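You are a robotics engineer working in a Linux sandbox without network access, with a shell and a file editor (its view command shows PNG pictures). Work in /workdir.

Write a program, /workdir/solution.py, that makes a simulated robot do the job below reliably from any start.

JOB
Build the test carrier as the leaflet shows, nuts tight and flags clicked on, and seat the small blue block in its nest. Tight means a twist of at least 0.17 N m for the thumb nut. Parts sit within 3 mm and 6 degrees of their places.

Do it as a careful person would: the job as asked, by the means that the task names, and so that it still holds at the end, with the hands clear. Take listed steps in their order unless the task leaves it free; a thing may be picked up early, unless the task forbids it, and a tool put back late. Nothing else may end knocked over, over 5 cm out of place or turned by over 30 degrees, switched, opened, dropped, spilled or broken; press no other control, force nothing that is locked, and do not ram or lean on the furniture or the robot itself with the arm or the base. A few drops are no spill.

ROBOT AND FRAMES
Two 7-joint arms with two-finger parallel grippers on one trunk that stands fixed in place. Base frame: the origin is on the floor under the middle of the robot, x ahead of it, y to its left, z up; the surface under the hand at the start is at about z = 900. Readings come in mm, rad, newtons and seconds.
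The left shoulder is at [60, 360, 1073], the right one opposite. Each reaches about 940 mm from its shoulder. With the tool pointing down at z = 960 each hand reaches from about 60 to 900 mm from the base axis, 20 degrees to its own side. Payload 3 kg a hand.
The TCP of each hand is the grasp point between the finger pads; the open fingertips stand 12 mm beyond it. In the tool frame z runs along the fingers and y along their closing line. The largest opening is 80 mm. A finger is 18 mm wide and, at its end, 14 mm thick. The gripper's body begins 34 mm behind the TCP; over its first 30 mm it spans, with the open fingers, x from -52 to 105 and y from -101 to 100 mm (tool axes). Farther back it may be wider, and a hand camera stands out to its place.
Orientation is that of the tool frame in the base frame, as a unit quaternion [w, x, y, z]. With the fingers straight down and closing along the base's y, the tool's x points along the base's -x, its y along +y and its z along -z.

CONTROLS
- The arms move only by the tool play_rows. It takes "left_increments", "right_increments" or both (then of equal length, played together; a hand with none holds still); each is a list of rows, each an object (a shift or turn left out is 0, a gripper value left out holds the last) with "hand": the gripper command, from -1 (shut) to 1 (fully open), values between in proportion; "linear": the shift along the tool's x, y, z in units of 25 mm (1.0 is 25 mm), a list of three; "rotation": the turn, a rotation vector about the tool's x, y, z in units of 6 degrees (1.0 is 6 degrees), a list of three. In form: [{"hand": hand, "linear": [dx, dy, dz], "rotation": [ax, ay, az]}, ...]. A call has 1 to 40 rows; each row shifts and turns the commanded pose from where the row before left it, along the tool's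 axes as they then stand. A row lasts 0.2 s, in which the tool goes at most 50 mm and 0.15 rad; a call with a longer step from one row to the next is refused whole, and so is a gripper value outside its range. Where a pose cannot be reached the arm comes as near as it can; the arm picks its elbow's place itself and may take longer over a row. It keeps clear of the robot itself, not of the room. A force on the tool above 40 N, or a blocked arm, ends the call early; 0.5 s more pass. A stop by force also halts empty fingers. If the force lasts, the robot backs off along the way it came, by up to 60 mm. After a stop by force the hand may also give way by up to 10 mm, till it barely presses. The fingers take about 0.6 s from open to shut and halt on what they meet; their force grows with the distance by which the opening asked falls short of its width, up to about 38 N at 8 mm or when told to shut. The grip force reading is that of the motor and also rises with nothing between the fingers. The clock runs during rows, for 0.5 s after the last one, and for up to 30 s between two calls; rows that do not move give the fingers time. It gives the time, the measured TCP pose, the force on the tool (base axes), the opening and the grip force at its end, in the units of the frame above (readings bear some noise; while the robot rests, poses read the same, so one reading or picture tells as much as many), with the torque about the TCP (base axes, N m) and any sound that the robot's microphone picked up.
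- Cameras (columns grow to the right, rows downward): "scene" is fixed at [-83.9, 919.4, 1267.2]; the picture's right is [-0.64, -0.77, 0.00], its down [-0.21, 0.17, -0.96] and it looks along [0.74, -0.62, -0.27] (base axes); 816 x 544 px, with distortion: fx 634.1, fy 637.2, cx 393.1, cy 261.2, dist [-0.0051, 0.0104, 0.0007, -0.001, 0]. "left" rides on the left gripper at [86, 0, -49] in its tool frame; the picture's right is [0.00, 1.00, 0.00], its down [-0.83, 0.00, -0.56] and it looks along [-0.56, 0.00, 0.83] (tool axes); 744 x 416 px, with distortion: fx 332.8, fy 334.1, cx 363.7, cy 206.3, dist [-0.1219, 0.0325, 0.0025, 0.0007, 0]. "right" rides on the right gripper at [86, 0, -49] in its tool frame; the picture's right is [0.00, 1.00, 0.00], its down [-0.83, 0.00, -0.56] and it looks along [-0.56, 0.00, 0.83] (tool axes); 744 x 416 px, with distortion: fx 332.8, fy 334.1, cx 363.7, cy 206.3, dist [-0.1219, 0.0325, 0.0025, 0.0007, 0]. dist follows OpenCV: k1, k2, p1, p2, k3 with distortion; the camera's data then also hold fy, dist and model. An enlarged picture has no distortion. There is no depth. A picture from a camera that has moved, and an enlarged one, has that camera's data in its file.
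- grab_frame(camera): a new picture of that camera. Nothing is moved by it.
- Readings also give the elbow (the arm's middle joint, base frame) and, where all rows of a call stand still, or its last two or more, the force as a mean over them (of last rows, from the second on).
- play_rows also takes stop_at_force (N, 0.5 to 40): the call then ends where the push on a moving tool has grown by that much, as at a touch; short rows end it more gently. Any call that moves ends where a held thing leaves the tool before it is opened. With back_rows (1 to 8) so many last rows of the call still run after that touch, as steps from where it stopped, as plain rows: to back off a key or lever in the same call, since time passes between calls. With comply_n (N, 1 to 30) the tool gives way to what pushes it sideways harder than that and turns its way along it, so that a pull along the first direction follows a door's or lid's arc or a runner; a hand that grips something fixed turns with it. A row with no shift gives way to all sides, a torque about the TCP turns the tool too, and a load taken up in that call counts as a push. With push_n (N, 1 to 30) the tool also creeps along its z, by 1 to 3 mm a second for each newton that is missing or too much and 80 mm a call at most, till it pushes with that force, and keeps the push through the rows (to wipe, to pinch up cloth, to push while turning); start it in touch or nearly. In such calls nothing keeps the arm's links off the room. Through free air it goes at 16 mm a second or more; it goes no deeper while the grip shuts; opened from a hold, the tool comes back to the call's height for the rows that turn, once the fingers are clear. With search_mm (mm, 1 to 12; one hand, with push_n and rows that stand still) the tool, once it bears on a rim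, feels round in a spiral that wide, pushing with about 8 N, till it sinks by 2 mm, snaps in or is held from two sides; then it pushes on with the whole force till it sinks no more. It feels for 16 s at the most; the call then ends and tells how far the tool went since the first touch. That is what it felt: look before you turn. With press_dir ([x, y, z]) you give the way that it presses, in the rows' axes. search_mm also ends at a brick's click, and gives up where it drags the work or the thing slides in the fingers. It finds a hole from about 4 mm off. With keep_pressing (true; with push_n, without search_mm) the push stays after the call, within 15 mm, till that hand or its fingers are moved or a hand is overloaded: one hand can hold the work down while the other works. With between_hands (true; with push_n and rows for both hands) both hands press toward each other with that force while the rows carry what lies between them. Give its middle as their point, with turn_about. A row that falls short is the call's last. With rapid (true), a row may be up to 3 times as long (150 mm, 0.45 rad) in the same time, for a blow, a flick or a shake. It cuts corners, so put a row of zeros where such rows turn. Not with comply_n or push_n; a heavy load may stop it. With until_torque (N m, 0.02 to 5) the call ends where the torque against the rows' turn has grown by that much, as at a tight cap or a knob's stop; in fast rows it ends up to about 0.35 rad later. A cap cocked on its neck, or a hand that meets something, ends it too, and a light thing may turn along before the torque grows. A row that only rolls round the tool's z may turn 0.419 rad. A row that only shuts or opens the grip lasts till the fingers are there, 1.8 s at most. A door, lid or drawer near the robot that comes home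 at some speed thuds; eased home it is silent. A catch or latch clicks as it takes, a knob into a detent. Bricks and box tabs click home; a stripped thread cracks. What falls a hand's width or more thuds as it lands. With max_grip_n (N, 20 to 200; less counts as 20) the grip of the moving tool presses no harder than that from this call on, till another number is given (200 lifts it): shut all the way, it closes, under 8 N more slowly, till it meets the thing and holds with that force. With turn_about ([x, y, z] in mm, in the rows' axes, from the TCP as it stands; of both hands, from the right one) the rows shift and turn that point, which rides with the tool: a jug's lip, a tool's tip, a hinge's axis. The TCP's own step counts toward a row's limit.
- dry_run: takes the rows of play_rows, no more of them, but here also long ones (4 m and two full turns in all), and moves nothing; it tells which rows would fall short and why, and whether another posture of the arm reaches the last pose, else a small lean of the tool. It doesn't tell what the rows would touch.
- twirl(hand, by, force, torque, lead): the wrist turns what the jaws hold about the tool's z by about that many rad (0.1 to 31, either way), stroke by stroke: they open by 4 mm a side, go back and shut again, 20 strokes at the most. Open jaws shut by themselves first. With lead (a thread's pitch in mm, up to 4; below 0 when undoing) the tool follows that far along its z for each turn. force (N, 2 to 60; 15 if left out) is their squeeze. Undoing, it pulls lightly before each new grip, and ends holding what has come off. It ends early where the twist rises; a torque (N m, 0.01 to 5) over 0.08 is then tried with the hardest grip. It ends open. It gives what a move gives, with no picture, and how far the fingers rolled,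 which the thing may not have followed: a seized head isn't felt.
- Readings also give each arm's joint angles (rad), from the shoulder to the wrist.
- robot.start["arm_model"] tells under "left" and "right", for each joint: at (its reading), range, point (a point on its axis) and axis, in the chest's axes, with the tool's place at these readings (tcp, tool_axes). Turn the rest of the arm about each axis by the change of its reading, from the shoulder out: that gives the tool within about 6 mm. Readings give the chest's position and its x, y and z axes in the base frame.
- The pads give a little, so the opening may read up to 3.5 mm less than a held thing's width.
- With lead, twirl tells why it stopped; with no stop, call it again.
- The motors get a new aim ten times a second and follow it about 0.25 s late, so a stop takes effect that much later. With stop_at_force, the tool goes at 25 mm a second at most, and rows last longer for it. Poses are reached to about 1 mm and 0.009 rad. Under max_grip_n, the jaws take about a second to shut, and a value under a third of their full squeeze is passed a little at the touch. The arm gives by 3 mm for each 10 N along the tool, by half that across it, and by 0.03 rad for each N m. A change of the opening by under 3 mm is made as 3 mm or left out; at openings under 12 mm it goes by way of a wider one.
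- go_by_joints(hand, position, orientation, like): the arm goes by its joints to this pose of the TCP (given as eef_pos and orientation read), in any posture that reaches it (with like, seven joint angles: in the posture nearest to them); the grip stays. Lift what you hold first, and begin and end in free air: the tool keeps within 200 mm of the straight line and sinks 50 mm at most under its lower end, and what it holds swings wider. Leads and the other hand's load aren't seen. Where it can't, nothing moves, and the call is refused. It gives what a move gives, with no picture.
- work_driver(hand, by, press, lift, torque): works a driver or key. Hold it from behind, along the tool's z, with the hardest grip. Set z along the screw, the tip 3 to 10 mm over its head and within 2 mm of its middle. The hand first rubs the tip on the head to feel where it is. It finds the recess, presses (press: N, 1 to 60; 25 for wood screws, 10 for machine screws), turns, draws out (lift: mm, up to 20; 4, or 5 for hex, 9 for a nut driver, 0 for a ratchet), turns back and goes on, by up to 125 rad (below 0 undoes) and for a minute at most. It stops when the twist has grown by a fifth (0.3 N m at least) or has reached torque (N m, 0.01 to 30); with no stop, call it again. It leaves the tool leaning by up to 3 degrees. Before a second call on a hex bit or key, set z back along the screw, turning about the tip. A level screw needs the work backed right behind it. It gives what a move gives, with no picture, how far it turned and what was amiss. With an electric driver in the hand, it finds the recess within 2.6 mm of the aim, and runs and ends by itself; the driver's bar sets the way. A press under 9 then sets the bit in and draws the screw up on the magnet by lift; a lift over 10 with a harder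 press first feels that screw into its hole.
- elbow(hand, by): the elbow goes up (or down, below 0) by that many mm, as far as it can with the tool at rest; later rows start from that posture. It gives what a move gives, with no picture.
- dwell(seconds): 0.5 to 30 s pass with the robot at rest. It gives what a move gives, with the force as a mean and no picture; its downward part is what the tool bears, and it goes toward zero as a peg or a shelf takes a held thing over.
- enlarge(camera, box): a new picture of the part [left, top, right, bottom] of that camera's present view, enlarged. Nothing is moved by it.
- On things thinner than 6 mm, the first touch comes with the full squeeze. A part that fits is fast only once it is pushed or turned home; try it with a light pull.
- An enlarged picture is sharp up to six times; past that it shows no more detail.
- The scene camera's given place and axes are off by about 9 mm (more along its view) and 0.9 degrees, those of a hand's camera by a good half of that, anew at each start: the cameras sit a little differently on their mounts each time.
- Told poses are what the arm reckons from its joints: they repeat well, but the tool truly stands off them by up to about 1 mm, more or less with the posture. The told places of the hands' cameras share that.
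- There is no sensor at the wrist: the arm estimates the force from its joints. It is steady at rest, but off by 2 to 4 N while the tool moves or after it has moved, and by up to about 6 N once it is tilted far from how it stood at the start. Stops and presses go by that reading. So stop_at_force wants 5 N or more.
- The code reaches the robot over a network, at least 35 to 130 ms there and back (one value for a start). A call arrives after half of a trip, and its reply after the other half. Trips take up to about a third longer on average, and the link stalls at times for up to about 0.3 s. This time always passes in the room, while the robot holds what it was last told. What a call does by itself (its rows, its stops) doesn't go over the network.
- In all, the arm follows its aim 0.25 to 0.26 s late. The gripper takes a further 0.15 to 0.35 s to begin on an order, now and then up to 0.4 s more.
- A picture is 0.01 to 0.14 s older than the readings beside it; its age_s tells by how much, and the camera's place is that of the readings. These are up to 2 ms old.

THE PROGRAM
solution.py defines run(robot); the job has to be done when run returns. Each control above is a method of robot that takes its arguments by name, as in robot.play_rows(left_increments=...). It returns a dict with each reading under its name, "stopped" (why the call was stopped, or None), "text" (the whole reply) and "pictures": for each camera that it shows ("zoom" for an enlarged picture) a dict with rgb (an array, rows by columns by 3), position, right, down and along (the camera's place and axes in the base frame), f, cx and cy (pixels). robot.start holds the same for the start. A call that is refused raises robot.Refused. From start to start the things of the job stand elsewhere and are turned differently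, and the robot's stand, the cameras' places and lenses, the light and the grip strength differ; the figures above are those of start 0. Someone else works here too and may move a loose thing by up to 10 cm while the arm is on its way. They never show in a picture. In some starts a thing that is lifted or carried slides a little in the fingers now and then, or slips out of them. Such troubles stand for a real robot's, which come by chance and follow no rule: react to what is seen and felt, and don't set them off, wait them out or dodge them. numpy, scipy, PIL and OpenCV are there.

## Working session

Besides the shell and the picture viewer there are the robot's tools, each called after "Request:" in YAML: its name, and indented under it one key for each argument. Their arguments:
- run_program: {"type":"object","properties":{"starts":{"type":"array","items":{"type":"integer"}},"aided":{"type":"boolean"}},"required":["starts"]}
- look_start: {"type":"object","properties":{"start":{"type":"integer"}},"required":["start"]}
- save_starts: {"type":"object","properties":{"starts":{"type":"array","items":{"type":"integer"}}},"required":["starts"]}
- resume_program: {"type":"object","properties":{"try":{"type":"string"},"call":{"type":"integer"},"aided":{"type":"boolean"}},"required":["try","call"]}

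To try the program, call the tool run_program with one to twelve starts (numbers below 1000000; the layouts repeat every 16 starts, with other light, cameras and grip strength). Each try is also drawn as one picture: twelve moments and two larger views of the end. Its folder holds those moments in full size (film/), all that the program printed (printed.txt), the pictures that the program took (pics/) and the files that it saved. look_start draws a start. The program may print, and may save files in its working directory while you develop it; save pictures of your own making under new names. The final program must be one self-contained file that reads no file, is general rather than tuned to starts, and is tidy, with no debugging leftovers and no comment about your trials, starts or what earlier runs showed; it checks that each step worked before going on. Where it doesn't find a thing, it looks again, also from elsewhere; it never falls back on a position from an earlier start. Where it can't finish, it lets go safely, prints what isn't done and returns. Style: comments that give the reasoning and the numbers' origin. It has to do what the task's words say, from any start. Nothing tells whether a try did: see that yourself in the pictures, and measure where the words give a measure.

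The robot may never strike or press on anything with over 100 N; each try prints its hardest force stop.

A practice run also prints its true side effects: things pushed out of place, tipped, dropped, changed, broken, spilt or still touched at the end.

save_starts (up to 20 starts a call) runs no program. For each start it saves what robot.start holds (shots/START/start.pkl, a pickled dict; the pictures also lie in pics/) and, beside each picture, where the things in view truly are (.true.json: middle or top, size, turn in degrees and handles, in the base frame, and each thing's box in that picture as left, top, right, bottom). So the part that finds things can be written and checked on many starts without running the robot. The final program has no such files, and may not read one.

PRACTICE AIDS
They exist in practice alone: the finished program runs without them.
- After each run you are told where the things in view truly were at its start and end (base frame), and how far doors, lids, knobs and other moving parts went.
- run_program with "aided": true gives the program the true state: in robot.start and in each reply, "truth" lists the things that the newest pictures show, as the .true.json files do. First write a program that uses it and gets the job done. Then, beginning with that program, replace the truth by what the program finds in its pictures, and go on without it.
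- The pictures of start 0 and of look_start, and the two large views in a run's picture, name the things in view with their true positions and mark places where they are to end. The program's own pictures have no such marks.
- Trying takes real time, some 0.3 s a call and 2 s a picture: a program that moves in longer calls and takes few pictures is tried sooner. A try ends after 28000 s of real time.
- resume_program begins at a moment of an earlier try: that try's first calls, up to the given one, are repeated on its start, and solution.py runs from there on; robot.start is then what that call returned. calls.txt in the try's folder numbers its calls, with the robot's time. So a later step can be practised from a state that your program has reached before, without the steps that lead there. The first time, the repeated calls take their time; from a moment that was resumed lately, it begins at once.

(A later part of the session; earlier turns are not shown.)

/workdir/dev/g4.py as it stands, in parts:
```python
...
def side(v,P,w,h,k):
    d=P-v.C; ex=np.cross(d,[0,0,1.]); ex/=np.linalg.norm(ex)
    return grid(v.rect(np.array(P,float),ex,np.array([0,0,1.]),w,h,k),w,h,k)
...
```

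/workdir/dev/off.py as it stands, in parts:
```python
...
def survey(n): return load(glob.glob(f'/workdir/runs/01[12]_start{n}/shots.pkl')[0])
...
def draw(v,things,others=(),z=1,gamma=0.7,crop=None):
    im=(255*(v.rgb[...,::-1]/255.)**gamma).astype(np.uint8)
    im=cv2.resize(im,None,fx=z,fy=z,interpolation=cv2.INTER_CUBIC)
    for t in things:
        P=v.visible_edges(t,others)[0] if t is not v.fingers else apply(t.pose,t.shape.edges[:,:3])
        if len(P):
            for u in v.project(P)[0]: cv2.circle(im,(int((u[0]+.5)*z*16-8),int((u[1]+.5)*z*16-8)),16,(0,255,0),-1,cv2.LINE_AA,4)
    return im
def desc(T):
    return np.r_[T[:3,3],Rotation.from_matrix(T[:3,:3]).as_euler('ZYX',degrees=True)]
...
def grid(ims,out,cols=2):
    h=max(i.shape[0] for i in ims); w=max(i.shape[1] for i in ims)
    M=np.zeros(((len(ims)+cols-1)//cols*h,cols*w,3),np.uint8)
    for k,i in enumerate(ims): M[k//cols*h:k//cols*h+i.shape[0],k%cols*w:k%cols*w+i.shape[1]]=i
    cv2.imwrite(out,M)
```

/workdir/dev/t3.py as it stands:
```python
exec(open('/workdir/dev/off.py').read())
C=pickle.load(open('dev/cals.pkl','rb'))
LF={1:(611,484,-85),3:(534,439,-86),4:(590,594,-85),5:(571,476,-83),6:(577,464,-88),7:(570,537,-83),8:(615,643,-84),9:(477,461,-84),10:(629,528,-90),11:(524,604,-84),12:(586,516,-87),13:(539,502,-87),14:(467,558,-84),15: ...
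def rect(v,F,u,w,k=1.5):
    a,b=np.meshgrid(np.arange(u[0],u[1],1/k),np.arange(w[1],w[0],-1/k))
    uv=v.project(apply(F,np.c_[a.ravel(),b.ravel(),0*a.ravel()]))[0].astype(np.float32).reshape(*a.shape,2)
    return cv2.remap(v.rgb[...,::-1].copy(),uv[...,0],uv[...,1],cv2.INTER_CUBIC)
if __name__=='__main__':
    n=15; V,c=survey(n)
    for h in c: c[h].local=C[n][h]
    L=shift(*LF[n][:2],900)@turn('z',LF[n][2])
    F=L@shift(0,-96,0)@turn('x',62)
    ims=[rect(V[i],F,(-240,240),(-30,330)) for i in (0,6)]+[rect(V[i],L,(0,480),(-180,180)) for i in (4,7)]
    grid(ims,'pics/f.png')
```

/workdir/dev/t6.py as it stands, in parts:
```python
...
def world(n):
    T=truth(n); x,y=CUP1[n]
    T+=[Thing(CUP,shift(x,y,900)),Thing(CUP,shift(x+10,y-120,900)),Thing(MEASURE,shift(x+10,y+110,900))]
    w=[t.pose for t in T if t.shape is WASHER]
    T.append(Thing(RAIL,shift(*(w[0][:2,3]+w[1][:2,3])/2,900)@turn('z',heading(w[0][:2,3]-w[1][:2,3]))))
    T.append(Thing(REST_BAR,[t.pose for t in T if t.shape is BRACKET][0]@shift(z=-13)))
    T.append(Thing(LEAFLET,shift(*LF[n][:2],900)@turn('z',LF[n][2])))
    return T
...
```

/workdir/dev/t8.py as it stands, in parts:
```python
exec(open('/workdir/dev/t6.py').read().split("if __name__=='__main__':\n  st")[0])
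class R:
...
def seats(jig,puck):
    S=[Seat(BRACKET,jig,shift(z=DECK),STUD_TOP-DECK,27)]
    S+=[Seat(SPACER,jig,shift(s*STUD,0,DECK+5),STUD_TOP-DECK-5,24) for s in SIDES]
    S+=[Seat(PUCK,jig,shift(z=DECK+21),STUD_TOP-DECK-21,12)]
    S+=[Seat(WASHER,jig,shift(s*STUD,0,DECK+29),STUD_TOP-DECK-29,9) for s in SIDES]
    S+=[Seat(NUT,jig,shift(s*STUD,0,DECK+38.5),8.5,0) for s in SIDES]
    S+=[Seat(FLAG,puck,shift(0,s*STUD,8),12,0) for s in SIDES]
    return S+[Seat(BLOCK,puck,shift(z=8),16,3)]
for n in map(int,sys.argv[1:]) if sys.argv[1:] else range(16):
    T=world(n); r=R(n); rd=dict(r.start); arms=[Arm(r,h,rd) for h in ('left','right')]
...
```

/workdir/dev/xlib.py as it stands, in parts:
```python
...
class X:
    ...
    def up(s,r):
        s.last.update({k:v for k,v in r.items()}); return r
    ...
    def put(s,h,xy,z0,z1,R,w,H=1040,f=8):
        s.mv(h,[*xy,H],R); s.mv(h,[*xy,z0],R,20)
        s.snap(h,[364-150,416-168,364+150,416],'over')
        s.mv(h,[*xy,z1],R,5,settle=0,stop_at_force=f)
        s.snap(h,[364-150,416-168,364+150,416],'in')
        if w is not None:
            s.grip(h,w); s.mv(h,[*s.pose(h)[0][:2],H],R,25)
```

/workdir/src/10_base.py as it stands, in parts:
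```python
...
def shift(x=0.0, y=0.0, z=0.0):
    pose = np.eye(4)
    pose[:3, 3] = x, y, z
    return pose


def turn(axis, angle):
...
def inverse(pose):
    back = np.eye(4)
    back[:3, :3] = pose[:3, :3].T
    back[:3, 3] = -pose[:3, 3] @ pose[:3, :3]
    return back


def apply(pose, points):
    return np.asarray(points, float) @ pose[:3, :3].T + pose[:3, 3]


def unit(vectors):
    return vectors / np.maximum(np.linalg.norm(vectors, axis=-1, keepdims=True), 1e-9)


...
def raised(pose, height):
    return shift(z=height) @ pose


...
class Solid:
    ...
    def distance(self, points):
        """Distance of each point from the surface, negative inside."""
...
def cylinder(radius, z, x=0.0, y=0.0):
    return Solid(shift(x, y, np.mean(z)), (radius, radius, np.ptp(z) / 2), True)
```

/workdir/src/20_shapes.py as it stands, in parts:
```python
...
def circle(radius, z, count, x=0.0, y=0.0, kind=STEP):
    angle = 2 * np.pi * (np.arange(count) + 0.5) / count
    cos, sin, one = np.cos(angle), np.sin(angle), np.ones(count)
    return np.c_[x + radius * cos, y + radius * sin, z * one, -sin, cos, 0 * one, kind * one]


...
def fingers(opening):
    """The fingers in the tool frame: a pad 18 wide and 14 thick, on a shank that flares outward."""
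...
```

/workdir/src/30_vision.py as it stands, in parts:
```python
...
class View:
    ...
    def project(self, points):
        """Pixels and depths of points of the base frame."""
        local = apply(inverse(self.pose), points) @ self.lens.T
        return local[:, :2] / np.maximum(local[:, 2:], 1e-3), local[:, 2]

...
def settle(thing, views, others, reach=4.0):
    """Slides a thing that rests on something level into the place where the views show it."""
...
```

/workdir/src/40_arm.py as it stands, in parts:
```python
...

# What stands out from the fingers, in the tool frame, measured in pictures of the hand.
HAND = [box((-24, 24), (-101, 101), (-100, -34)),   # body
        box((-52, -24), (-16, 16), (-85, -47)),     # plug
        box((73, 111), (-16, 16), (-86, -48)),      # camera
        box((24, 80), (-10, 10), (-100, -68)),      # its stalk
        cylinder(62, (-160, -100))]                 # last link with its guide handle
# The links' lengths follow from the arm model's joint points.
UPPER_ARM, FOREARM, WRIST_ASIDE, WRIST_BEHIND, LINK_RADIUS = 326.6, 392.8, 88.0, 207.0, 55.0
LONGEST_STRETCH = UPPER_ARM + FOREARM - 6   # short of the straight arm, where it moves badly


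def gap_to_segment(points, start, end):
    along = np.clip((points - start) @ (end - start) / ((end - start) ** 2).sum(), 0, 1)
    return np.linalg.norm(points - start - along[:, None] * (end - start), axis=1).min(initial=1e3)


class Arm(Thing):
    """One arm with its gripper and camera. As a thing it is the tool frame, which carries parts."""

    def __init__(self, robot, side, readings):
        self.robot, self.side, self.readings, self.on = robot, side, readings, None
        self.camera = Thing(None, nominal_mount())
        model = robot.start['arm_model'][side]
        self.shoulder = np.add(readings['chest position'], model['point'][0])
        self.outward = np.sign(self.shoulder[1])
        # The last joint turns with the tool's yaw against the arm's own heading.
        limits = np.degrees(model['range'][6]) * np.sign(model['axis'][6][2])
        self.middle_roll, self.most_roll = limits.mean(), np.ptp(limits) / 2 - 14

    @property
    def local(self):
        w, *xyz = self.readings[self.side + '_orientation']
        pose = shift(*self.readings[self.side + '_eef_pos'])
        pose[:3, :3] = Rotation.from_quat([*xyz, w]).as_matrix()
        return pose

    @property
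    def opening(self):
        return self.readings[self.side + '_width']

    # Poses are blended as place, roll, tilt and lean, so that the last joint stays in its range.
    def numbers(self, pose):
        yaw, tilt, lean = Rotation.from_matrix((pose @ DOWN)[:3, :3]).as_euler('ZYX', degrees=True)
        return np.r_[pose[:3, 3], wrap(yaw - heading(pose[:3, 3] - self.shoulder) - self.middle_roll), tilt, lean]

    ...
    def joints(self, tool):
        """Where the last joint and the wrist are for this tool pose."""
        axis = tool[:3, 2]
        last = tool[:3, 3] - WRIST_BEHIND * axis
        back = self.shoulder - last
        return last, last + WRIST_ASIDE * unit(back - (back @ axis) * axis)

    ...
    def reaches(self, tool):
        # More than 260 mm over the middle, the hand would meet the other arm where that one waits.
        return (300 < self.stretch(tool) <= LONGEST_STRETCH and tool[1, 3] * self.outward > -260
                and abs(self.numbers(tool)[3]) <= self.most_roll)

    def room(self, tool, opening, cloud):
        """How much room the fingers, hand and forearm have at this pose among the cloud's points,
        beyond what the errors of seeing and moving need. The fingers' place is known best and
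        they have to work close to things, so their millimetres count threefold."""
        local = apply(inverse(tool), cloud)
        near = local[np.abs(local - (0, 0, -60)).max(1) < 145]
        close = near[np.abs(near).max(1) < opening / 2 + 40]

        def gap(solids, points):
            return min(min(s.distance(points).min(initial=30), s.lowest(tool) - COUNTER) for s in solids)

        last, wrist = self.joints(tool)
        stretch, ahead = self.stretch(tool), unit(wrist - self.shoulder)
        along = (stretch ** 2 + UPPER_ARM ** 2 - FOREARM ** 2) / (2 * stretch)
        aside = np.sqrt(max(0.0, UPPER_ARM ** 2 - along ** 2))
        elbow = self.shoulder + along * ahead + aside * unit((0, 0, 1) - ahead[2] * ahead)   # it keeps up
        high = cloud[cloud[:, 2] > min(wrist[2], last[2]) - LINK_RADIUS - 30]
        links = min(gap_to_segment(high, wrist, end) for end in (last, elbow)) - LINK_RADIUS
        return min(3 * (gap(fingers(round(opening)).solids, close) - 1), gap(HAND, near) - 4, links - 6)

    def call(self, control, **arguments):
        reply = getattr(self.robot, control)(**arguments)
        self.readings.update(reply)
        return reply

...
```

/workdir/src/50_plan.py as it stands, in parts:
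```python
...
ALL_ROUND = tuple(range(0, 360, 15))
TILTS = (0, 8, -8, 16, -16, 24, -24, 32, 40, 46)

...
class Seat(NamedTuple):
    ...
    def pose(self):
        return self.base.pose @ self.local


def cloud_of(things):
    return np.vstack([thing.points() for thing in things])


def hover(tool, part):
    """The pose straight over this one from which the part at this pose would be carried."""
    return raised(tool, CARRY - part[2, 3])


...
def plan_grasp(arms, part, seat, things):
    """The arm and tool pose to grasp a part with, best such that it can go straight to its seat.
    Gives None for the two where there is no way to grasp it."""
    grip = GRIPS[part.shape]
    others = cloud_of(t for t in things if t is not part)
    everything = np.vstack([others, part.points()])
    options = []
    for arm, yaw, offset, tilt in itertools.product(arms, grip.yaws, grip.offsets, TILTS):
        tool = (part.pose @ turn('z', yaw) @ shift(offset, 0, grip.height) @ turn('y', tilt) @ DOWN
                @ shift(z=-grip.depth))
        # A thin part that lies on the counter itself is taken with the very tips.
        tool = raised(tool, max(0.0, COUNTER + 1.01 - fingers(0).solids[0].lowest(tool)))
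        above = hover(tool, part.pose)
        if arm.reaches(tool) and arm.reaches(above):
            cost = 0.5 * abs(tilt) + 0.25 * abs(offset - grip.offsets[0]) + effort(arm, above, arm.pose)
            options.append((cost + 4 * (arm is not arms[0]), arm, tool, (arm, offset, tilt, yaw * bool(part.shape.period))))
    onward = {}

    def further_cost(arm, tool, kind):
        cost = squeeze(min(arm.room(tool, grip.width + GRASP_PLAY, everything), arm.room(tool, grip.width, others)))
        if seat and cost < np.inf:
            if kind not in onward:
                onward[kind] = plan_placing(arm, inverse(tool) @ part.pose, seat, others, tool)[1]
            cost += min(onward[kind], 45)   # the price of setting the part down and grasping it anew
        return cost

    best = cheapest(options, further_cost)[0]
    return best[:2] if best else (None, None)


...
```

```bash
cd /workdir; python - <<'E'
import re
s=open('src/40_arm.py').read()
a=s.index('# What stands out'); b=s.index('class Arm')
s=s[:a]+'''# What stands out from the fingers, in the tool frame, measured in pictures of the hand.
HAND = [box((-19, 19), (-102, 102), (-64, -34)), box((-24, 24), (-102, 102), (-100, -64)),   # body
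        box((-53, -24), (-17, 17), (-85, -47)),     # plug
        box((73, 111), (-16, 16), (-86, -48)),      # camera
        box((24, 80), (-10, 10), (-100, -68)),      # its stalk
        box((-24, 24), (-100, 92), (-165, -100)),   # lead and guide handle
        cylinder(45, (-260, -100))]                 # last link
# The links' lengths follow from the arm model's joint points.
UPPER_ARM, FOREARM, WRIST_ASIDE, WRIST_BEHIND = 326.6, 392.8, 88.0, 207.0
LINK_RADIUS, BULGE = 55.0, 75.0   # the forearm bulges to its left at the wrist
LONGEST_STRETCH = UPPER_ARM + FOREARM - 4   # just short of the straight arm
PLENTY = 30.0   # more room than this makes no difference


def cloud_of(things):
    """Points all over these things, the lowest first."""
    points = np.vstack([thing.points() for thing in things])
    return points[np.argsort(points[:, 2])]


def gap(solids, pose, cloud):
    """How near the solids of something at this pose come to the cloud or to the counter."""
    lowest = min(solid.lowest(pose) for solid in solids)
    x, y, z = local = apply(inverse(pose), cloud[np.searchsorted(cloud[:, 2], lowest - PLENTY):]).T.copy()
    least = min(PLENTY, lowest - COUNTER)
    for solid in solids:
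        middle, reach = solid.pose[:3, 3], np.abs(solid.pose[:3, :3]) @ solid.half + max(least, 0)
        near = (abs(x - middle[0]) < reach[0]) & (abs(y - middle[1]) < reach[1]) & (abs(z - middle[2]) < reach[2])
        least = solid.distance(local.T[near]).min(initial=least)
    return least


def link_gap(start, end, cloud):
    """The same for a link of the arm between two points."""
    points = cloud[np.searchsorted(cloud[:, 2], min(start[2], end[2]) - LINK_RADIUS - PLENTY):] - start
    along = np.clip(points @ (end - start) / ((end - start) ** 2).sum(), 0, 1)
    aside = points - along[:, None] * (end - start)
    return np.sqrt(np.einsum('ij,ij->i', aside, aside).min(initial=1e6)) - LINK_RADIUS


'''+s[b:]
a=s.index('    def room('); b=s.index('    def call(')
s=s[:a]+'''    def links(self, tool):
        """The ends of the wrist's and the forearm's links for this tool pose, with the elbow up."""
        last, wrist = self.joints(tool)
        stretch, ahead = self.stretch(tool), unit(wrist - self.shoulder)
        along = (stretch ** 2 + UPPER_ARM ** 2 - FOREARM ** 2) / (2 * stretch)
        aside = np.sqrt(max(0.0, UPPER_ARM ** 2 - along ** 2))
        elbow = self.shoulder + along * ahead + aside * unit((0, 0, 1) - ahead[2] * ahead)
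        bulge = wrist + BULGE * unit(np.cross(ahead, tool[:3, 2]))
        return (last, wrist), (wrist, elbow), (bulge, (wrist + elbow) / 2)

    def room(self, tool, opening, cloud):
        """How much room the fingers, hand and forearm have at this pose, beyond what the errors
        of seeing and moving need. The fingers' place is known best and they have to work close
        to things, so their millimetres count threefold."""
        room = gap(HAND, tool, cloud) - 4
        if room >= 0:
            room = min(room, 3 * (gap(fingers(round(opening)).solids, tool, cloud) - 1))
        if room >= 0:
            room = min(room, *(link_gap(*ends, cloud) - 6 for ends in self.links(tool)))
        return room

'''+s[b:]
open('src/40_arm.py','w').write(s)
s=open('src/50_plan.py').read()
s=s.replace('''def cloud_of(things):
    return np.vstack([thing.points() for thing in things])


''','')
s=s.replace("everything = np.vstack([others, part.points()])","everything = cloud_of(things)")
s=s.replace("TILTS = (0, 8, -8, 16, -16, 24, -24, 32, 40, 46)","TILTS = (0, 8, -8, 16, -16, 24, -24, 32, -32, 40, -40, 46, 52)")
open('src/50_plan.py','w').write(s)
E
export OMP_NUM_THREADS=1 OPENBLAS_NUM_THREADS=1; (timeout 500 python dev/t8.py 0 1 2 3 4 5 6 7 > /tmp/a.txt 2>&1 &  timeout 500 python dev/t8.py 8 9 10 11 12 13 14 15 > /tmp/b.txt 2>&1; wait); cat /tmp/a.txt /tmp/b.txt
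```

```text
0 9s bra L o36 d24 c13 | spa L d3 | spa L d3 | puc L | was L | was L | nut L | nut L t-16 | fla L | fla L t-8 | block:NONE
1 10s bra L t32 o36 d18 | spa L d3 | spa R t-16 d3 | puc R | was L t-16 r6 c13 | was L t24 r1 c14 | nut R | nut R | fla R t-8 | fla L | block:NONE
2 12s bra R t16 o28 r5 s712 d21 | spa R d3 | spa L t24 d3 | puc L | was L | was L t-16 r1 c13 | nut R | nut L | fla L | fla L t-8 | blo R
3 11s bra R t16 o36 d18 | spa R t-16 d3 | spa L t-8 d6 | puc L | was L t-16 r1 c18 | was L t32 r3 RELAY | nut R t8 | nut L | fla L t8 r5 | fla L | blo R
4 10s bracket:NONE | spa L d3 | spa L d3 | puc R t-24 r3 s700 | was L r6 | was L | nut L | nut L t-24 | fla L | fla L t-8 | blo L
5 10s bracket:NONE | spa L d6 | spa L t16 d3 | puc L | was L t16 r2 c13 | was L | nut R | nut L | fla L | fla R | blo R s697
6 11s bracket:NONE | spa R t-24 r2 d3 | spa L d6 | puc L | was L t16 r6 c13 | was L | nut R | nut R | fla L | fla R | blo R t-24 d3
7 10s bracket:NONE | spa L d3 | spa L d3 | puc L | was L t32 r0 c18 | was L | nut R | nut L | fla L | fla L | blo L
8 8s bra L t-8 d15 | spa L t-8 d6 | spa L d6 | puc L | was L | was L t-8 r4 | nut L t-8 | thumb nut:NONE | fla L | fla L t-16 | blo L
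9 8s bra R t8 d15 | spa R d3 | spa L d3 | puc L | was L | was R t16 r3 c18 | nut R | nut L | fla L t-8 | fla L t-8 | blo R
10 10s bra L t16 o28 d21 | spa L t-16 r5 d3 | spacer:NONE | puc L | was L | was L t-8 r1 c13 | nut R t-8 | nut L | fla R | fla L | block:NONE
11 9s bra L o28 r6 d18 | spa L d3 | spa L d3 | puc L | was L t16 r2 c13 | was L | nut R | nut L | fla L r5 | fla L | blo L
12 12s bra L t8 o20 d21 | spa L t-8 d6 | spa L d3 | puck:NONE | was L | was R t32 r0 RELAY | nut R | nut R t-8 | fla L | fla L | blo L
13 12s bra L t8 o36 r4 d18 | spa L d3 | spa L d3 | puc L | was L t8 r3 c12 | was L | nut R | nut L | fla R t-8 | fla L | blo L t-16 o12 s706 d3
14 8s bracket:NONE | spa L d3 | spa L d3 | puc L t-16 r5 | was L t46 r0 c22 | was L | nut L | nut L | fla L | fla L | blo L
15 11s bra L t16 o36 d18 | spacer:NONE | spa L d3 | puc R | was L t24 r2 c14 | was L | nut L | nut L | fla R t16 r8 | fla R | blo R t-8 o12
```

```bash
cd /workdir; cat > dev/t11.py <<'E'
exec(open('/workdir/dev/t8.py').read().split("for n in map")[0])
def diag(n,step,leans=(0,),yaws=None,tilts=TILTS,offs=None,top=6):
    T=world(n); r=R(n); rd=dict(r.start); arms=[Arm(r,h,rd) for h in ('left','right')]
    jig=[t for t in T if t.shape is JIG][0]; puck=[t for t in T if t.shape is PUCK][0]
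    for k,seat in enumerate(seats(jig,puck)):
        part=[t for t in T if t.shape is seat.shape and t.on is None][0]
        if k==step: break
        part.put(seat.pose@shift(z=-6*(seat.shape is NUT)),seat.base)
    g=GRIPS[part.shape]; cl=cloud_of(T); ot=cloud_of(t for t in T if t is not part); out=[]
    for arm,yaw,off,tilt,lean in itertools.product(arms,yaws or g.yaws,offs or g.offsets,tilts,leans):
        tool=part.pose@turn('z',yaw)@shift(off,0,g.height)@turn('y',tilt)@turn('x',lean)@DOWN@shift(z=-g.depth)
        if not(arm.reaches(tool) and arm.reaches(hover(tool,part.pose))): continue
        h=gap(HAND,tool,cl)
        if h<-8: continue
        f=min(gap(fingers(round(g.width+GRASP_PLAY)).solids,tool,cl),gap(fingers(round(g.width)).solids,tool,ot)); l=min(link_gap(*e,cl) for e in arm.links(tool))
        sw=min(min(gap(HAND,raised(tool,z),cl),*(link_gap(*e,cl) for e in arm.links(raised(tool,z)))) for z in (20,40,60,90))
        out.append((min(h-4,3*(f-1),l-6,sw-4,8)-0.05*abs(tilt)-0.1*abs(lean),arm.side[0],round(arm.numbers(tool)[3]),yaw,off,tilt,lean,'hand %.0f fing %.1f link %.0f swept %.0f str %.0f'%(h,f,l,sw,arm.stretch(hover(tool,part.pose)))))
    print(n,part.shape.name,desc(part.pose)[[0,1,3]].round(),len(out))
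    for o in sorted(out,reverse=True)[:top]: print('    %.1f'%o[0],*o[1:])
if __name__=='__main__': exec(sys.argv[1])
E
export OMP_NUM_THREADS=1 OPENBLAS_NUM_THREADS=1
(python dev/t11.py "[diag(n,0,offs=(0,15,-15,28,-28,36,-36,44,-44),top=3) for n in (4,5,6,7,14,2,13)]" > /tmp/a.txt 2>&1 & python dev/t11.py "[diag(n,0,leans=(8,-8,15,-15),offs=(0,28,-28,44,-44),top=3) for n in (4,5,6,7,14)]" > /tmp/b.txt 2>&1; wait); cat /tmp/a.txt /tmp/b.txt
```

```text
4 bracket [603. 311.  13.] 55
    -5.0 l -115 180 44 16 0 hand 0 fing -0.4 link 95 swept 8 str 382
    -5.0 l 65 0 -44 -16 0 hand 0 fing -0.4 link 95 swept 8 str 382
    -5.4 l -115 180 44 24 0 hand 5 fing -0.4 link 114 swept 14 str 354
5 bracket [630. 209.   2.] 57
    -20.3 r 90 180 36 52 0 hand -6 fing 4.0 link 49 swept -14 str 593
    -20.3 l -117 180 36 52 0 hand -6 fing 4.0 link 65 swept -14 str 336
    -21.0 r 90 180 36 46 0 hand -8 fing 4.0 link 55 swept -15 str 601
6 bracket [568. 214.   0.] 95
    -16.9 r 84 180 44 40 0 hand 8 fing -4.0 link 127 swept 18 str 581
    -18.3 r 84 180 44 46 0 hand 11 fing -4.3 link 134 swept 21 str 572
    -18.4 r 84 180 44 16 0 hand -4 fing -4.9 link 78 swept 2 str 628
7 bracket [605. 261.  -6.] 55
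    -19.2 l 49 0 36 0 0 hand -2 fing 4.0 link -6 swept -15 str 524
    -19.4 l 49 0 44 0 0 hand -6 fing 4.0 link -13 swept -13 str 532
    -19.4 l -131 180 -44 0 0 hand -6 fing 4.0 link -13 swept -13 str 532
14 bracket [416. 275. -10.] 28
    -4.6 l 49 0 -44 16 0 hand 0 fing 4.0 link 51 swept 9 str 340
    -4.6 l -131 180 44 -16 0 hand 0 fing 4.0 link 51 swept 9 str 340
    -9.6 l 49 0 -36 16 0 hand -5 fing 4.0 link 48 swept 3 str 347
2 bracket [519. 207.  -5.] 127
    6.4 r 76 180 44 32 0 hand 14 fing 4.0 link 140 swept 23 str 577
    6.0 r 76 180 44 40 0 hand 19 fing 4.0 link 151 swept 28 str 566
    6.0 r 76 180 36 40 0 hand 12 fing 4.0 link 145 swept 21 str 569
13 bracket [492. 197. -14.] 243
    6.8 r 65 180 44 24 0 hand 13 fing 4.0 link 136 swept 22 str 588
    6.8 r -115 0 -44 -24 0 hand 13 fing 4.0 link 136 swept 22 str 588
    6.4 r 65 180 44 32 0 hand 18 fing 4.0 link 149 swept 27 str 580
4 bracket [603. 311.  13.] 140
    -5.0 l -115 180 44 32 8 hand 1 fing 0.1 link 118 swept 10 str 320
    -5.0 l 65 0 -44 -32 -8 hand 1 fing 0.1 link 118 swept 10 str 320
    -5.3 l -115 180 44 40 8 hand 5 fing 0.2 link 132 swept 14 str 300
5 bracket [630. 209.   2.] 130
    -6.4 r -87 0 28 0 15 hand -1 fing 2.7 link 66 swept 0 str 715
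    -7.0 r -86 0 44 -8 15 hand -1 fing 1.8 link 64 swept 1 str 705
    -9.3 r 94 180 -44 8 -15 hand 0 fing 1.8 link 64 swept -3 str 705
6 bracket [568. 214.   0.] 151
    -5.4 r 84 180 44 32 -15 hand 15 fing 0.2 link 129 swept 24 str 556
    -5.4 l -117 180 44 32 -15 hand 15 fing 0.2 link 129 swept 24 str 334
    -5.9 r 84 180 44 40 -15 hand 15 fing 0.2 link 124 swept 29 str 544
7 bracket [605. 261.  -6.] 115
    -9.5 l 49 0 28 0 15 hand 1 fing -0.3 link 19 swept -4 str 521
    -10.0 l 49 0 44 -8 8 hand -5 fing 2.5 link 12 swept -5 str 502
    -10.0 l 50 0 0 16 15 hand 1 fing -1.6 link 9 swept -3 str 557
14 bracket [416. 275. -10.] 85
    -1.4 l 49 0 -44 16 8 hand 4 fing 3.4 link 76 swept 13 str 342
    -1.4 l -131 180 44 -16 -8 hand 4 fing 3.4 link 76 swept 13 str 342
    -2.2 l 49 0 -44 16 15 hand 9 fing 1.0 link 99 swept 18 str 343
```

```bash
cd /workdir; cat > dev/t10.py <<'E'
exec(open('/workdir/dev/t6.py').read().split("if __name__=='__main__':\n  st")[0])
ims=[]
for n in (6,7,5):
    V,c=survey(n); T=world(n)
    for h in c: c[h].local=C[n][h]
    L=T[-1]; print(n,desc(L.pose)); m=settle(L,V[:8],[],8); print(desc(L.pose),m)
    B=[t for t in T if t.shape is BRACKET][0]; print('bracket in leaflet frame',desc(inverse(L.pose)@B.pose))
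    for i in (0,6): ims.append(draw(V[i],[L,B]))
grid(ims,'pics/f.png')
E
python dev/t10.py
```

```text
6 [577. 464. 900. -88.   0.   0.]
[577.16 462.99 900.   -88.01  -0.    -0.  ] 0.597799511002445
bracket in leaflet frame [248.52 -17.81  13.    88.01  -0.     0.  ]
7 [570. 537. 900. -83.   0.   0.]
[568.97 535.63 900.   -82.78   0.    -0.  ] 0.6822840409956076
bracket in leaflet frame [276.98   1.21  13.    76.78  -0.    -0.  ]
5 [571. 476. 900. -83.   0.   0.]
[570.89 476.53 900.   -82.18   0.    -0.  ] 0.6772853185595568
bracket in leaflet frame [273.09  22.17  13.    84.18  -0.    -0.  ]
```

View /workdir/pics/f.png

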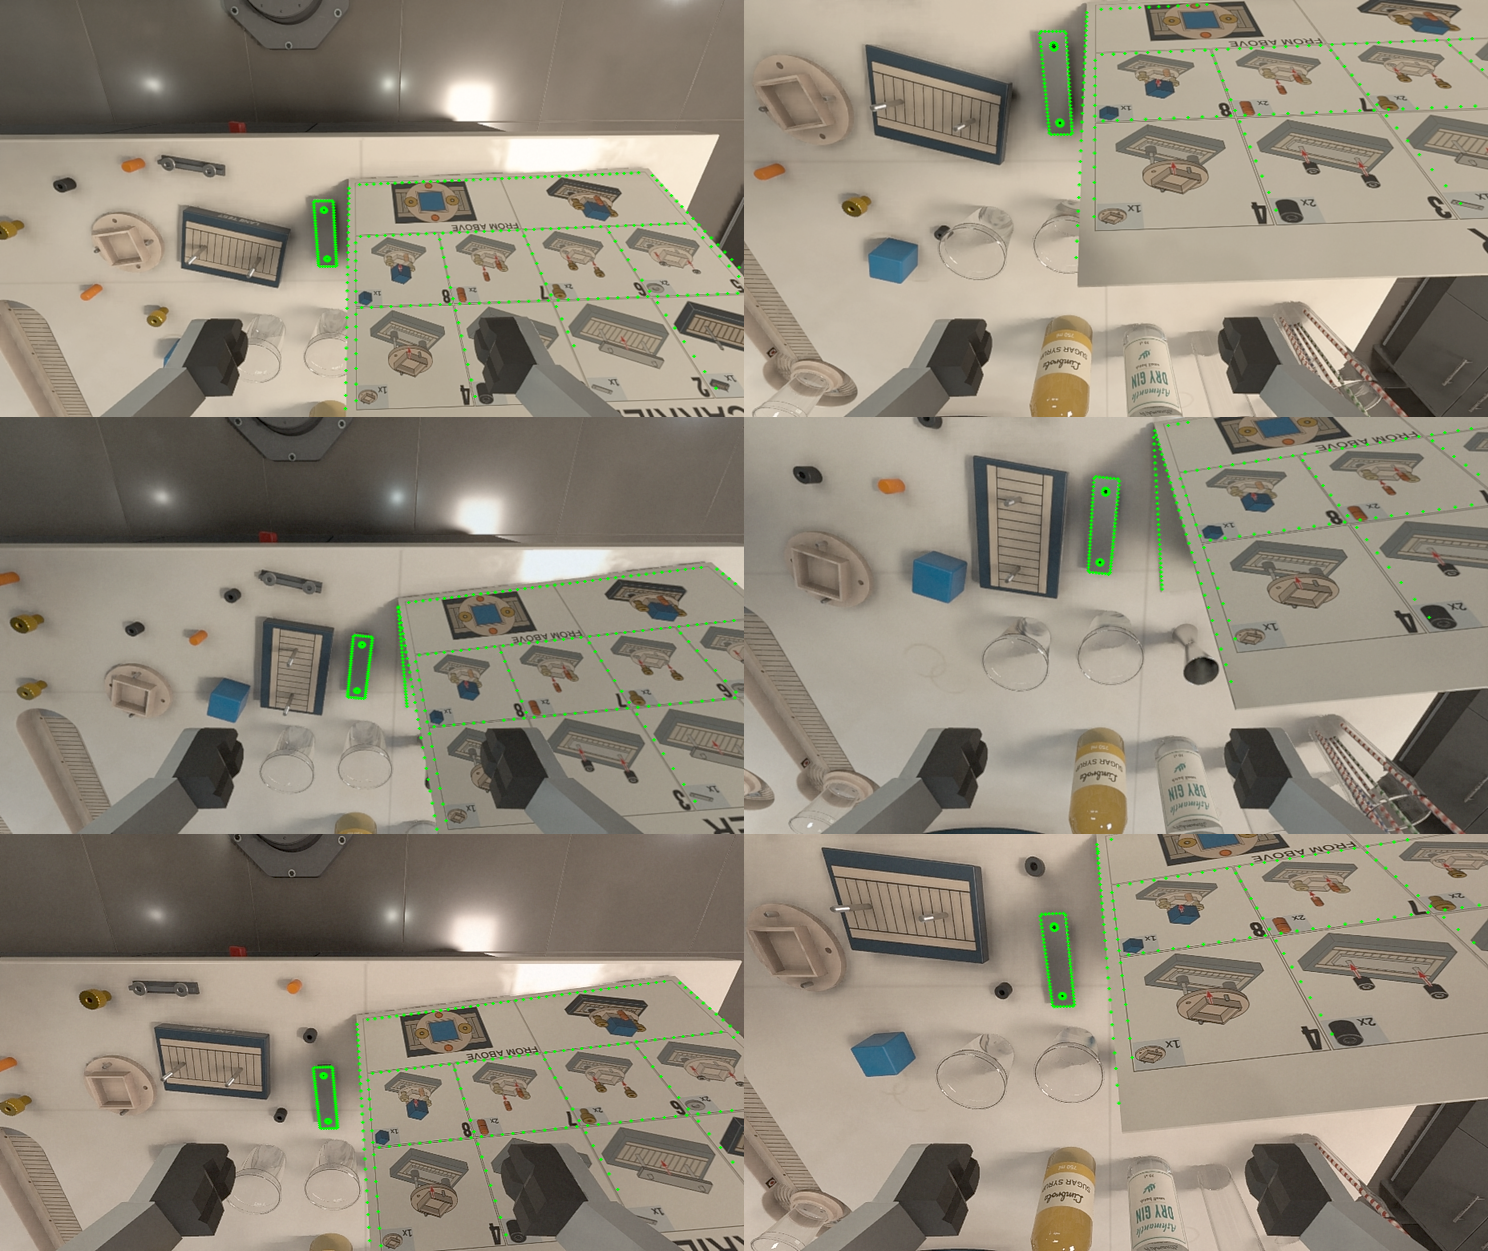

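```bash
cd /workdir; cat > dev/t12.py <<'E'
exec(open('/workdir/dev/t8.py').read().split("for n in map")[0])
def reaches(self,tool): return 260<self.stretch(tool)<=LONGEST_STRETCH and tool[1,3]*self.outward>-380 and abs(self.numbers(tool)[3])<=self.most_roll
Arm.reaches=reaches
def opt(n,step,maxlean,maxoff,maxyaw,play=8,swept=True,remove=()):
    T=world(n); r=R(n); rd=dict(r.start); arms=[Arm(r,h,rd) for h in ('left','right')]
    jig=[t for t in T if t.shape is JIG][0]; puck=[t for t in T if t.shape is PUCK][0]
    for k,seat in enumerate(seats(jig,puck)):
        part=[t for t in T if t.shape is seat.shape and t.on is None][0]
        if k==step: break
        part.put(seat.pose@shift(z=-6*(seat.shape is NUT)),seat.base)
    T=[t for t in T if t.shape.name not in remove]
    g=GRIPS[part.shape]; cl=cloud_of(T); ot=cloud_of(t for t in T if t is not part); rng=np.random.default_rng(0)
    lim=np.array([maxyaw,maxoff,65,maxlean]); res=[]
    def ev(arm,base,p):
        yaw,off,tilt,lean=p
        tool=part.pose@turn('z',base)@shift(off,0,g.height)@turn('z',yaw)@turn('y',tilt)@turn('x',lean)@DOWN@shift(z=-g.depth)
        st=max(arm.stretch(tool),arm.stretch(hover(tool,part.pose)))
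        if not(arm.reaches(tool) and arm.reaches(hover(tool,part.pose))): return -100-max(0,st-715),'str %.0f'%st
        h=gap(HAND,tool,cl)
        if h<-10: return h-40,''
        f=min(gap(fingers(round(g.width+play)).solids,tool,ot),gap(fingers(round(g.width)).solids,tool,ot)); l=min(link_gap(*e,cl) for e in arm.links(tool))
        sw=min(min(gap(HAND,raised(tool,z),cl),*(link_gap(*e,cl) for e in arm.links(raised(tool,z)))) for z in (30,60,90)) if swept else 30
        return min(h-4,3*(f-1),l-6,sw-4,8)-0.02*abs(tilt)-0.1*abs(lean)-0.05*abs(yaw)*(maxyaw<90),'hand %.0f fing %.1f link %.0f swept %.0f str %.0f'%(h,f,l,sw,st)
    for arm in arms:
      for base in (g.yaws if part.shape.period else (0,)):
        P=[rng.uniform(-1,1,4)*lim for _ in range(120)]; E=sorted([(ev(arm,base,p),tuple(p)) for p in P],reverse=True)[:2]
        for e,p in E:
            p=np.array(p)
            for it in range(70):
                q=np.clip(p+rng.normal(size=4)*np.minimum(lim,40)*0.3*0.97**it,-lim,lim); e2=ev(arm,base,q)
                if e2[0]>e[0]: e,p=e2,q
            res.append((e[0],arm.side[0],base,p.round().tolist(),e[1]))
    print(n,part.shape.name,'lean<=%d yaw<=%d'%(maxlean,maxyaw),'swept' if swept else 'static',remove,'%.1f'%max(res)[0],*max(res)[1:],flush=True)
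if __name__=='__main__': exec(sys.argv[1])
E
export OMP_NUM_THREADS=1 OPENBLAS_NUM_THREADS=1
(python dev/t12.py "[opt(n,0,l,44,y,swept=s) for n in (4,5,14) for l,y,s in ((0,0,1),(10,0,1),(20,0,1),(10,15,1),(0,0,0),(10,0,0))]" > /tmp/a.txt 2>&1 & python dev/t12.py "[opt(n,0,l,44,y,swept=s) for n in (6,7) for l,y,s in ((0,0,1),(10,0,1),(20,0,1),(10,15,1),(0,0,0),(10,0,0))]" > /tmp/b.txt 2>&1; wait); cat /tmp/a.txt /tmp/b.txt
```

```text
4 bracket lean<=0 yaw<=0 swept () -1.4 r 180 [-0.0, 42.0, 22.0, 0.0] hand 3 fing 0.7 link 108 swept 16 str 695
4 bracket lean<=10 yaw<=0 swept () -1.0 r 180 [0.0, 44.0, 40.0, 8.0] hand 5 fing 1.2 link 131 swept 19 str 673
4 bracket lean<=20 yaw<=0 swept () -1.1 l 180 [0.0, 44.0, 25.0, 2.0] hand 4 fing 0.9 link 114 swept 18 str 347
4 bracket lean<=10 yaw<=15 swept () 3.8 l 0 [10.0, -44.0, -21.0, -6.0] hand 9 fing 2.8 link 105 swept 23 str 359
4 bracket lean<=0 yaw<=0 static () -1.4 r 180 [-0.0, 42.0, 22.0, 0.0] hand 3 fing 0.7 link 108 swept 30 str 695
4 bracket lean<=10 yaw<=0 static () -0.9 l 0 [0.0, 43.0, 1.0, 10.0] hand 4 fing 3.2 link 7 swept 30 str 537
5 bracket lean<=0 yaw<=0 swept () -17.4 l 180 [0.0, 28.0, 56.0, 0.0] hand -10 fing 4.0 link 56 swept -12 str 352
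5 bracket lean<=10 yaw<=0 swept () -11.7 r 0 [0.0, 44.0, -11.0, 10.0] hand 2 fing 3.2 link 45 swept -6 str 709
5 bracket lean<=20 yaw<=0 swept () -6.0 r 0 [0.0, 41.0, -8.0, 15.0] hand 0 fing 2.6 link 63 swept -0 str 702
5 bracket lean<=10 yaw<=15 swept () -8.6 r 0 [-15.0, -5.0, 8.0, 10.0] hand 11 fing 0.9 link 52 swept -3 str 713
5 bracket lean<=0 yaw<=0 static () -5.3 r 0 [0.0, 44.0, -17.0, 0.0] hand -1 fing 4.0 link 7 swept 30 str 715
5 bracket lean<=10 yaw<=0 static () -1.3 r 0 [0.0, 44.0, -13.0, 5.0] hand 3 fing 3.6 link 26 swept 30 str 715
14 bracket lean<=0 yaw<=0 swept () 8.0 r 0 [0.0, -44.0, -0.0, 0.0] hand 12 fing 4.0 link 90 swept 26 str 644
14 bracket lean<=10 yaw<=0 swept () 8.0 r 180 [0.0, 44.0, 0.0, 0.0] hand 12 fing 4.0 link 90 swept 26 str 645
14 bracket lean<=20 yaw<=0 swept () 8.0 r 180 [0.0, 44.0, 0.0, 0.0] hand 12 fing 4.0 link 90 swept 26 str 645
14 bracket lean<=10 yaw<=15 swept () 8.0 r 0 [0.0, -44.0, -0.0, -0.0] hand 12 fing 4.0 link 90 swept 26 str 645
14 bracket lean<=0 yaw<=0 static () 8.0 r 0 [0.0, -44.0, -0.0, 0.0] hand 12 fing 4.0 link 90 swept 30 str 644
14 bracket lean<=10 yaw<=0 static () 8.0 r 180 [0.0, 44.0, 0.0, 0.0] hand 12 fing 4.0 link 90 swept 30 str 645
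6 bracket lean<=0 yaw<=0 swept () -8.6 r 180 [0.0, 44.0, 49.0, 0.0] hand 12 fing -1.5 link 136 swept 27 str 568
6 bracket lean<=10 yaw<=0 swept () -0.0 r 180 [0.0, 42.0, 43.0, -10.0] hand 16 fing 1.6 link 129 swept 30 str 552
6 bracket lean<=20 yaw<=0 swept () 1.6 l 180 [0.0, 44.0, 37.0, -12.0] hand 16 fing 2.2 link 133 swept 30 str 315
6 bracket lean<=10 yaw<=15 swept () 3.1 l 180 [5.0, 41.0, 41.0, -10.0] hand 17 fing 2.7 link 136 swept 30 str 311
6 bracket lean<=0 yaw<=0 static () -9.1 r 180 [0.0, -13.0, 60.0, 0.0] hand -4 fing 4.0 link 86 swept 30 str 590
6 bracket lean<=10 yaw<=0 static () -0.0 r 180 [0.0, 42.0, 43.0, -10.0] hand 16 fing 1.6 link 129 swept 30 str 552
7 bracket lean<=0 yaw<=0 swept () -18.3 l 180 [0.0, -42.0, -0.0, 0.0] hand -6 fing 4.0 link -12 swept -14 str 530
7 bracket lean<=10 yaw<=0 swept () -5.8 l 0 [0.0, 32.0, 1.0, 9.0] hand 0 fing 3.3 link 1 swept -1 str 529
7 bracket lean<=20 yaw<=0 swept () -4.4 l 0 [0.0, 14.0, 12.0, 15.0] hand 1 fing 0.3 link 9 swept 1 str 555
7 bracket lean<=10 yaw<=15 swept () -0.8 l 0 [-13.0, 30.0, 2.0, 10.0] hand 7 fing 1.3 link 9 swept 6 str 522
7 bracket lean<=0 yaw<=0 static () -0.6 l 0 [0.0, 23.0, -0.0, 0.0] hand 3 fing 4.0 link 6 swept 30 str 510
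7 bracket lean<=10 yaw<=0 static () 3.9 l 0 [0.0, 17.0, 3.0, 10.0] hand 9 fing 3.2 link 11 swept 30 str 523
```

```bash
cd /workdir; export OMP_NUM_THREADS=1 OPENBLAS_NUM_THREADS=1
(python dev/t12.py "[opt(n,10,l,14,y) for n in (0,1,10) for l,y in ((0,0),(10,0),(0,15),(10,15))]; [opt(12,3,l,16,0) for l in (0,10)]" > /tmp/a.txt 2>&1 & python dev/t12.py "[opt(n,k,l,0,180) for n,k in ((10,2),(15,1),(6,1),(8,7),(3,5),(3,4),(12,5),(7,4),(14,4)) for l in (0,10)]" > /tmp/b.txt 2>&1; wait); cat /tmp/a.txt /tmp/b.txt
```

```text
0 block lean<=0 yaw<=0 swept () -21.4 l 90 [0.0, -14.0, -43.0, 0.0] hand -8 fing 26.9 link -15 swept -9 str 715
0 block lean<=10 yaw<=0 swept () 4.1 l 0 [0.0, 14.0, 65.0, 10.0] hand 10 fing 24.2 link 26 swept 30 str 715
0 block lean<=0 yaw<=15 swept () 6.2 l 0 [-13.0, 13.0, 59.0, 0.0] hand 19 fing 26.9 link 24 swept 30 str 715
0 block lean<=10 yaw<=15 swept () 6.1 l 0 [-12.0, 13.0, 59.0, 2.0] hand 19 fing 26.4 link 24 swept 30 str 715
1 block lean<=0 yaw<=0 swept () -51.8 r 270 [0.0, -14.0, 47.0, 0.0] 
1 block lean<=10 yaw<=0 swept () -8.7 r 270 [0.0, 13.0, 31.0, -10.0] hand -3 fing 19.5 link 72 swept 25 str 715
1 block lean<=0 yaw<=15 swept () -4.5 l 90 [-15.0, 2.0, -38.0, 0.0] hand 1 fing 27.1 link 26 swept 19 str 715
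1 block lean<=10 yaw<=15 swept () -4.6 l 270 [-15.0, -1.0, 37.0, 1.0] hand 1 fing 26.8 link 27 swept 19 str 715
10 block lean<=0 yaw<=0 swept () -3.0 l 180 [0.0, 12.0, -0.0, 0.0] hand 1 fing 24.5 link 115 swept 30 str 703
10 block lean<=10 yaw<=0 swept () 7.2 l 180 [0.0, 13.0, 0.0, -8.0] hand 12 fing 22.9 link 142 swept 30 str 709
10 block lean<=0 yaw<=15 swept () 6.2 r 90 [15.0, -14.0, -37.0, 0.0] hand 12 fing 8.4 link 333 swept 29 str 685
10 block lean<=10 yaw<=15 swept () 7.1 l 180 [3.0, 11.0, 3.0, -7.0] hand 12 fing 25.6 link 138 swept 30 str 700
12 puck lean<=0 yaw<=0 swept () -4.5 r 180 [0.0, -16.0, -1.0, 0.0] hand -1 fing 12.9 link 263 swept 13 str 706
12 puck lean<=10 yaw<=0 swept () 5.6 r 0 [0.0, 15.0, 12.0, 10.0] hand 11 fing 3.7 link 309 swept 30 str 715
10 spacer lean<=0 yaw<=180 swept () -5.5 r 0 [-108.0, 0.0, -33.0, 0.0] hand -1 fing 3.9 link 51 swept 3 str 715
10 spacer lean<=10 yaw<=180 swept () -6.3 r 0 [-106.0, 0.0, -33.0, 0.0] hand -2 fing 3.7 link 53 swept 4 str 715
15 spacer lean<=0 yaw<=180 swept () -4.2 r 0 [-81.0, 0.0, 31.0, 0.0] hand 0 fing 4.1 link 128 swept 8 str 680
15 spacer lean<=10 yaw<=180 swept () -1.3 r 0 [-83.0, 0.0, 26.0, -9.0] hand 5 fing 1.0 link 262 swept 23 str 701
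6 spacer lean<=0 yaw<=180 swept () 2.6 r 0 [104.0, 0.0, -22.0, 0.0] hand 7 fing 5.0 link 222 swept 21 str 687
6 spacer lean<=10 yaw<=180 swept () 2.2 r 0 [107.0, 0.0, -25.0, -4.0] hand 7 fing 3.1 link 226 swept 19 str 674
8 thumb nut lean<=0 yaw<=180 swept () 1.7 l 0 [86.0, 0.0, -1.0, 0.0] hand 6 fing 1.6 link 50 swept 15 str 593
8 thumb nut lean<=10 yaw<=180 swept () 1.0 l 0 [88.0, 0.0, -5.0, -0.0] hand 5 fing 1.6 link 47 swept 15 str 576
3 washer lean<=0 yaw<=180 swept () 3.7 l 0 [-17.0, 0.0, 30.0, 0.0] hand 8 fing 2.5 link 253 swept 23 str 563
3 washer lean<=10 yaw<=180 swept () 4.3 l 0 [-16.0, 0.0, 29.0, 2.0] hand 9 fing 2.7 link 249 swept 25 str 555
3 washer lean<=0 yaw<=180 swept () 5.0 r 0 [-164.0, 0.0, 27.0, 0.0] hand 10 fing 2.9 link 144 swept 26 str 502
3 washer lean<=10 yaw<=180 swept () 5.2 r 0 [-168.0, 0.0, 22.0, -4.0] hand 10 fing 3.0 link 160 swept 27 str 486
12 washer lean<=0 yaw<=180 swept () 2.5 r 0 [-160.0, 0.0, 30.0, 0.0] hand 7 fing 2.0 link 127 swept 23 str 608
12 washer lean<=10 yaw<=180 swept () 3.4 r 0 [-164.0, 0.0, 29.0, -3.0] hand 9 fing 2.4 link 132 swept 25 str 603
7 washer lean<=0 yaw<=180 swept () 2.9 r 0 [160.0, 0.0, -30.0, 0.0] hand 8 fing 2.2 link 219 swept 26 str 520
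7 washer lean<=10 yaw<=180 swept () 5.3 r 0 [-12.0, 0.0, 17.0, 6.0] hand 11 fing 3.1 link 186 swept 30 str 558
14 washer lean<=0 yaw<=180 swept () 1.9 l 0 [-21.0, 0.0, 34.0, 0.0] hand 7 fing 1.9 link 246 swept 22 str 371
14 washer lean<=10 yaw<=180 swept () 2.8 l 0 [-17.0, 0.0, 33.0, 3.0] hand 8 fing 2.2 link 242 swept 23 str 366
```

```bash
cd /workdir
export OMP_NUM_THREADS=1 OPENBLAS_NUM_THREADS=1
(timeout 500 python dev/t12.py "[opt(n,k,l,0,180,remove=r) for n,k in ((10,2),(15,1),(8,7)) for l,r in ((0,('block',)),(20,()))]; [opt(1,10,l,14,y) for l,y in ((0,25),(15,25),(0,35))]" > /tmp/a.txt 2>&1 & timeout 500 python dev/t12.py "[opt(n,0,l,44,y,swept=s) for n in (5,7) for l,y,s in ((20,20,1),(10,30,1),(20,30,1),(20,0,0),(15,15,0))]" > /tmp/b.txt 2>&1; wait); cat /tmp/a.txt /tmp/b.txt
```

```text
10 spacer lean<=0 yaw<=180 swept ('block',) 5.4 l 0 [76.0, 0.0, 44.0, 0.0] hand 11 fing 3.1 link 118 swept 14 str 715
10 spacer lean<=20 yaw<=180 swept () -4.7 l 0 [91.0, 0.0, 20.0, 12.0] hand 1 fing 0.0 link 126 swept 6 str 713
15 spacer lean<=0 yaw<=180 swept ('block',) 3.0 r 0 [-81.0, 0.0, 46.0, 0.0] hand 8 fing 3.0 link 25 swept 11 str 648
15 spacer lean<=20 yaw<=180 swept () -0.9 r 0 [-83.0, 0.0, 29.0, -8.0] hand 5 fing 1.1 link 261 swept 21 str 691
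8 thumb nut lean<=0 yaw<=180 swept ('block',) 5.0 l 0 [-58.0, 0.0, 8.0, 0.0] hand 9 fing 14.9 link 60 swept 30 str 568
8 thumb nut lean<=20 yaw<=180 swept () 1.0 l 0 [88.0, 0.0, -5.0, -0.0] hand 5 fing 1.6 link 47 swept 15 str 576
1 block lean<=0 yaw<=25 swept () 0.6 l 270 [-25.0, 0.0, 36.0, 0.0] hand 7 fing 27.2 link 30 swept 15 str 714
1 block lean<=15 yaw<=25 swept () 2.2 r 270 [25.0, 13.0, 64.0, -15.0] hand 10 fing 22.6 link 32 swept 22 str 679
1 block lean<=0 yaw<=35 swept () 1.0 l 270 [-26.0, 10.0, 33.0, 0.0] hand 7 fing 27.4 link 39 swept 16 str 713
5 bracket lean<=20 yaw<=20 swept () -4.0 r 0 [-15.0, 4.0, 7.0, 12.0] hand 9 fing 0.4 link 60 swept 3 str 710
5 bracket lean<=10 yaw<=30 swept () -7.9 l 180 [-27.0, 21.0, -10.0, -6.0] hand 7 fing -0.9 link 1 swept -2 str 541
5 bracket lean<=20 yaw<=30 swept () -1.4 r 0 [-9.0, 16.0, 4.0, 15.0] hand 6 fing 1.5 link 68 swept 5 str 709
5 bracket lean<=20 yaw<=0 static () 3.4 r 0 [0.0, 29.0, -10.0, 14.0] hand 9 fing 2.7 link 61 swept 30 str 690
5 bracket lean<=15 yaw<=15 static () 3.9 r 0 [2.0, 16.0, -2.0, 14.0] hand 9 fing 2.8 link 58 swept 30 str 703
7 bracket lean<=20 yaw<=20 swept () -0.8 l 0 [-12.0, 44.0, -4.0, 11.0] hand 10 fing 1.4 link 11 swept 5 str 510
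7 bracket lean<=10 yaw<=30 swept () -2.7 l 180 [-17.0, -31.0, -3.0, -8.0] hand 3 fing 0.7 link 6 swept 5 str 524
7 bracket lean<=20 yaw<=30 swept () -0.2 l 0 [-10.0, 39.0, -1.0, 11.0] hand 9 fing 1.7 link 10 swept 5 str 518
7 bracket lean<=20 yaw<=0 static () 5.2 l 0 [0.0, 14.0, 4.0, 11.0] hand 10 fing 3.1 link 14 swept 30 str 522
7 bracket lean<=15 yaw<=15 static () 2.3 l 0 [-11.0, 44.0, -8.0, 6.0] hand 11 fing 2.2 link 11 swept 30 str 498
```

```bash
cd /workdir; cat > dev/t10.py <<'E'
exec(open('/workdir/dev/t6.py').read().split("if __name__=='__main__':\n  st")[0])
ims=[]
for n in (7,10):
    V,c=survey(n); T=world(n)
    for h in c: c[h].local=C[n][h]
    cup=[t for t in T if t.shape is CUP][1]
    for i in (2,4,7):
        v=V[i]; im=(255*(v.rgb[...,::-1]/255.)**1.5).astype(np.uint8); z=5
        im=cv2.resize(im,None,fx=z,fy=z,interpolation=cv2.INTER_CUBIC)
        for r,h in ((41,75),(28,0)):
            for u in v.project(apply(cup.pose,circle(r,h,24)[:,:3]))[0]: cv2.circle(im,(int((u[0]+.5)*z),int((u[1]+.5)*z)),1,(0,255,0),-1)
        u=(v.project(apply(cup.pose,[(0,0,40)]))[0][0]*z).astype(int); ims.append(im[max(0,u[1]-250):u[1]+250,max(0,u[0]-250):u[0]+250])
grid(ims,'pics/f.png',3)
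E
python dev/t10.py
```

```text
(no output)
```

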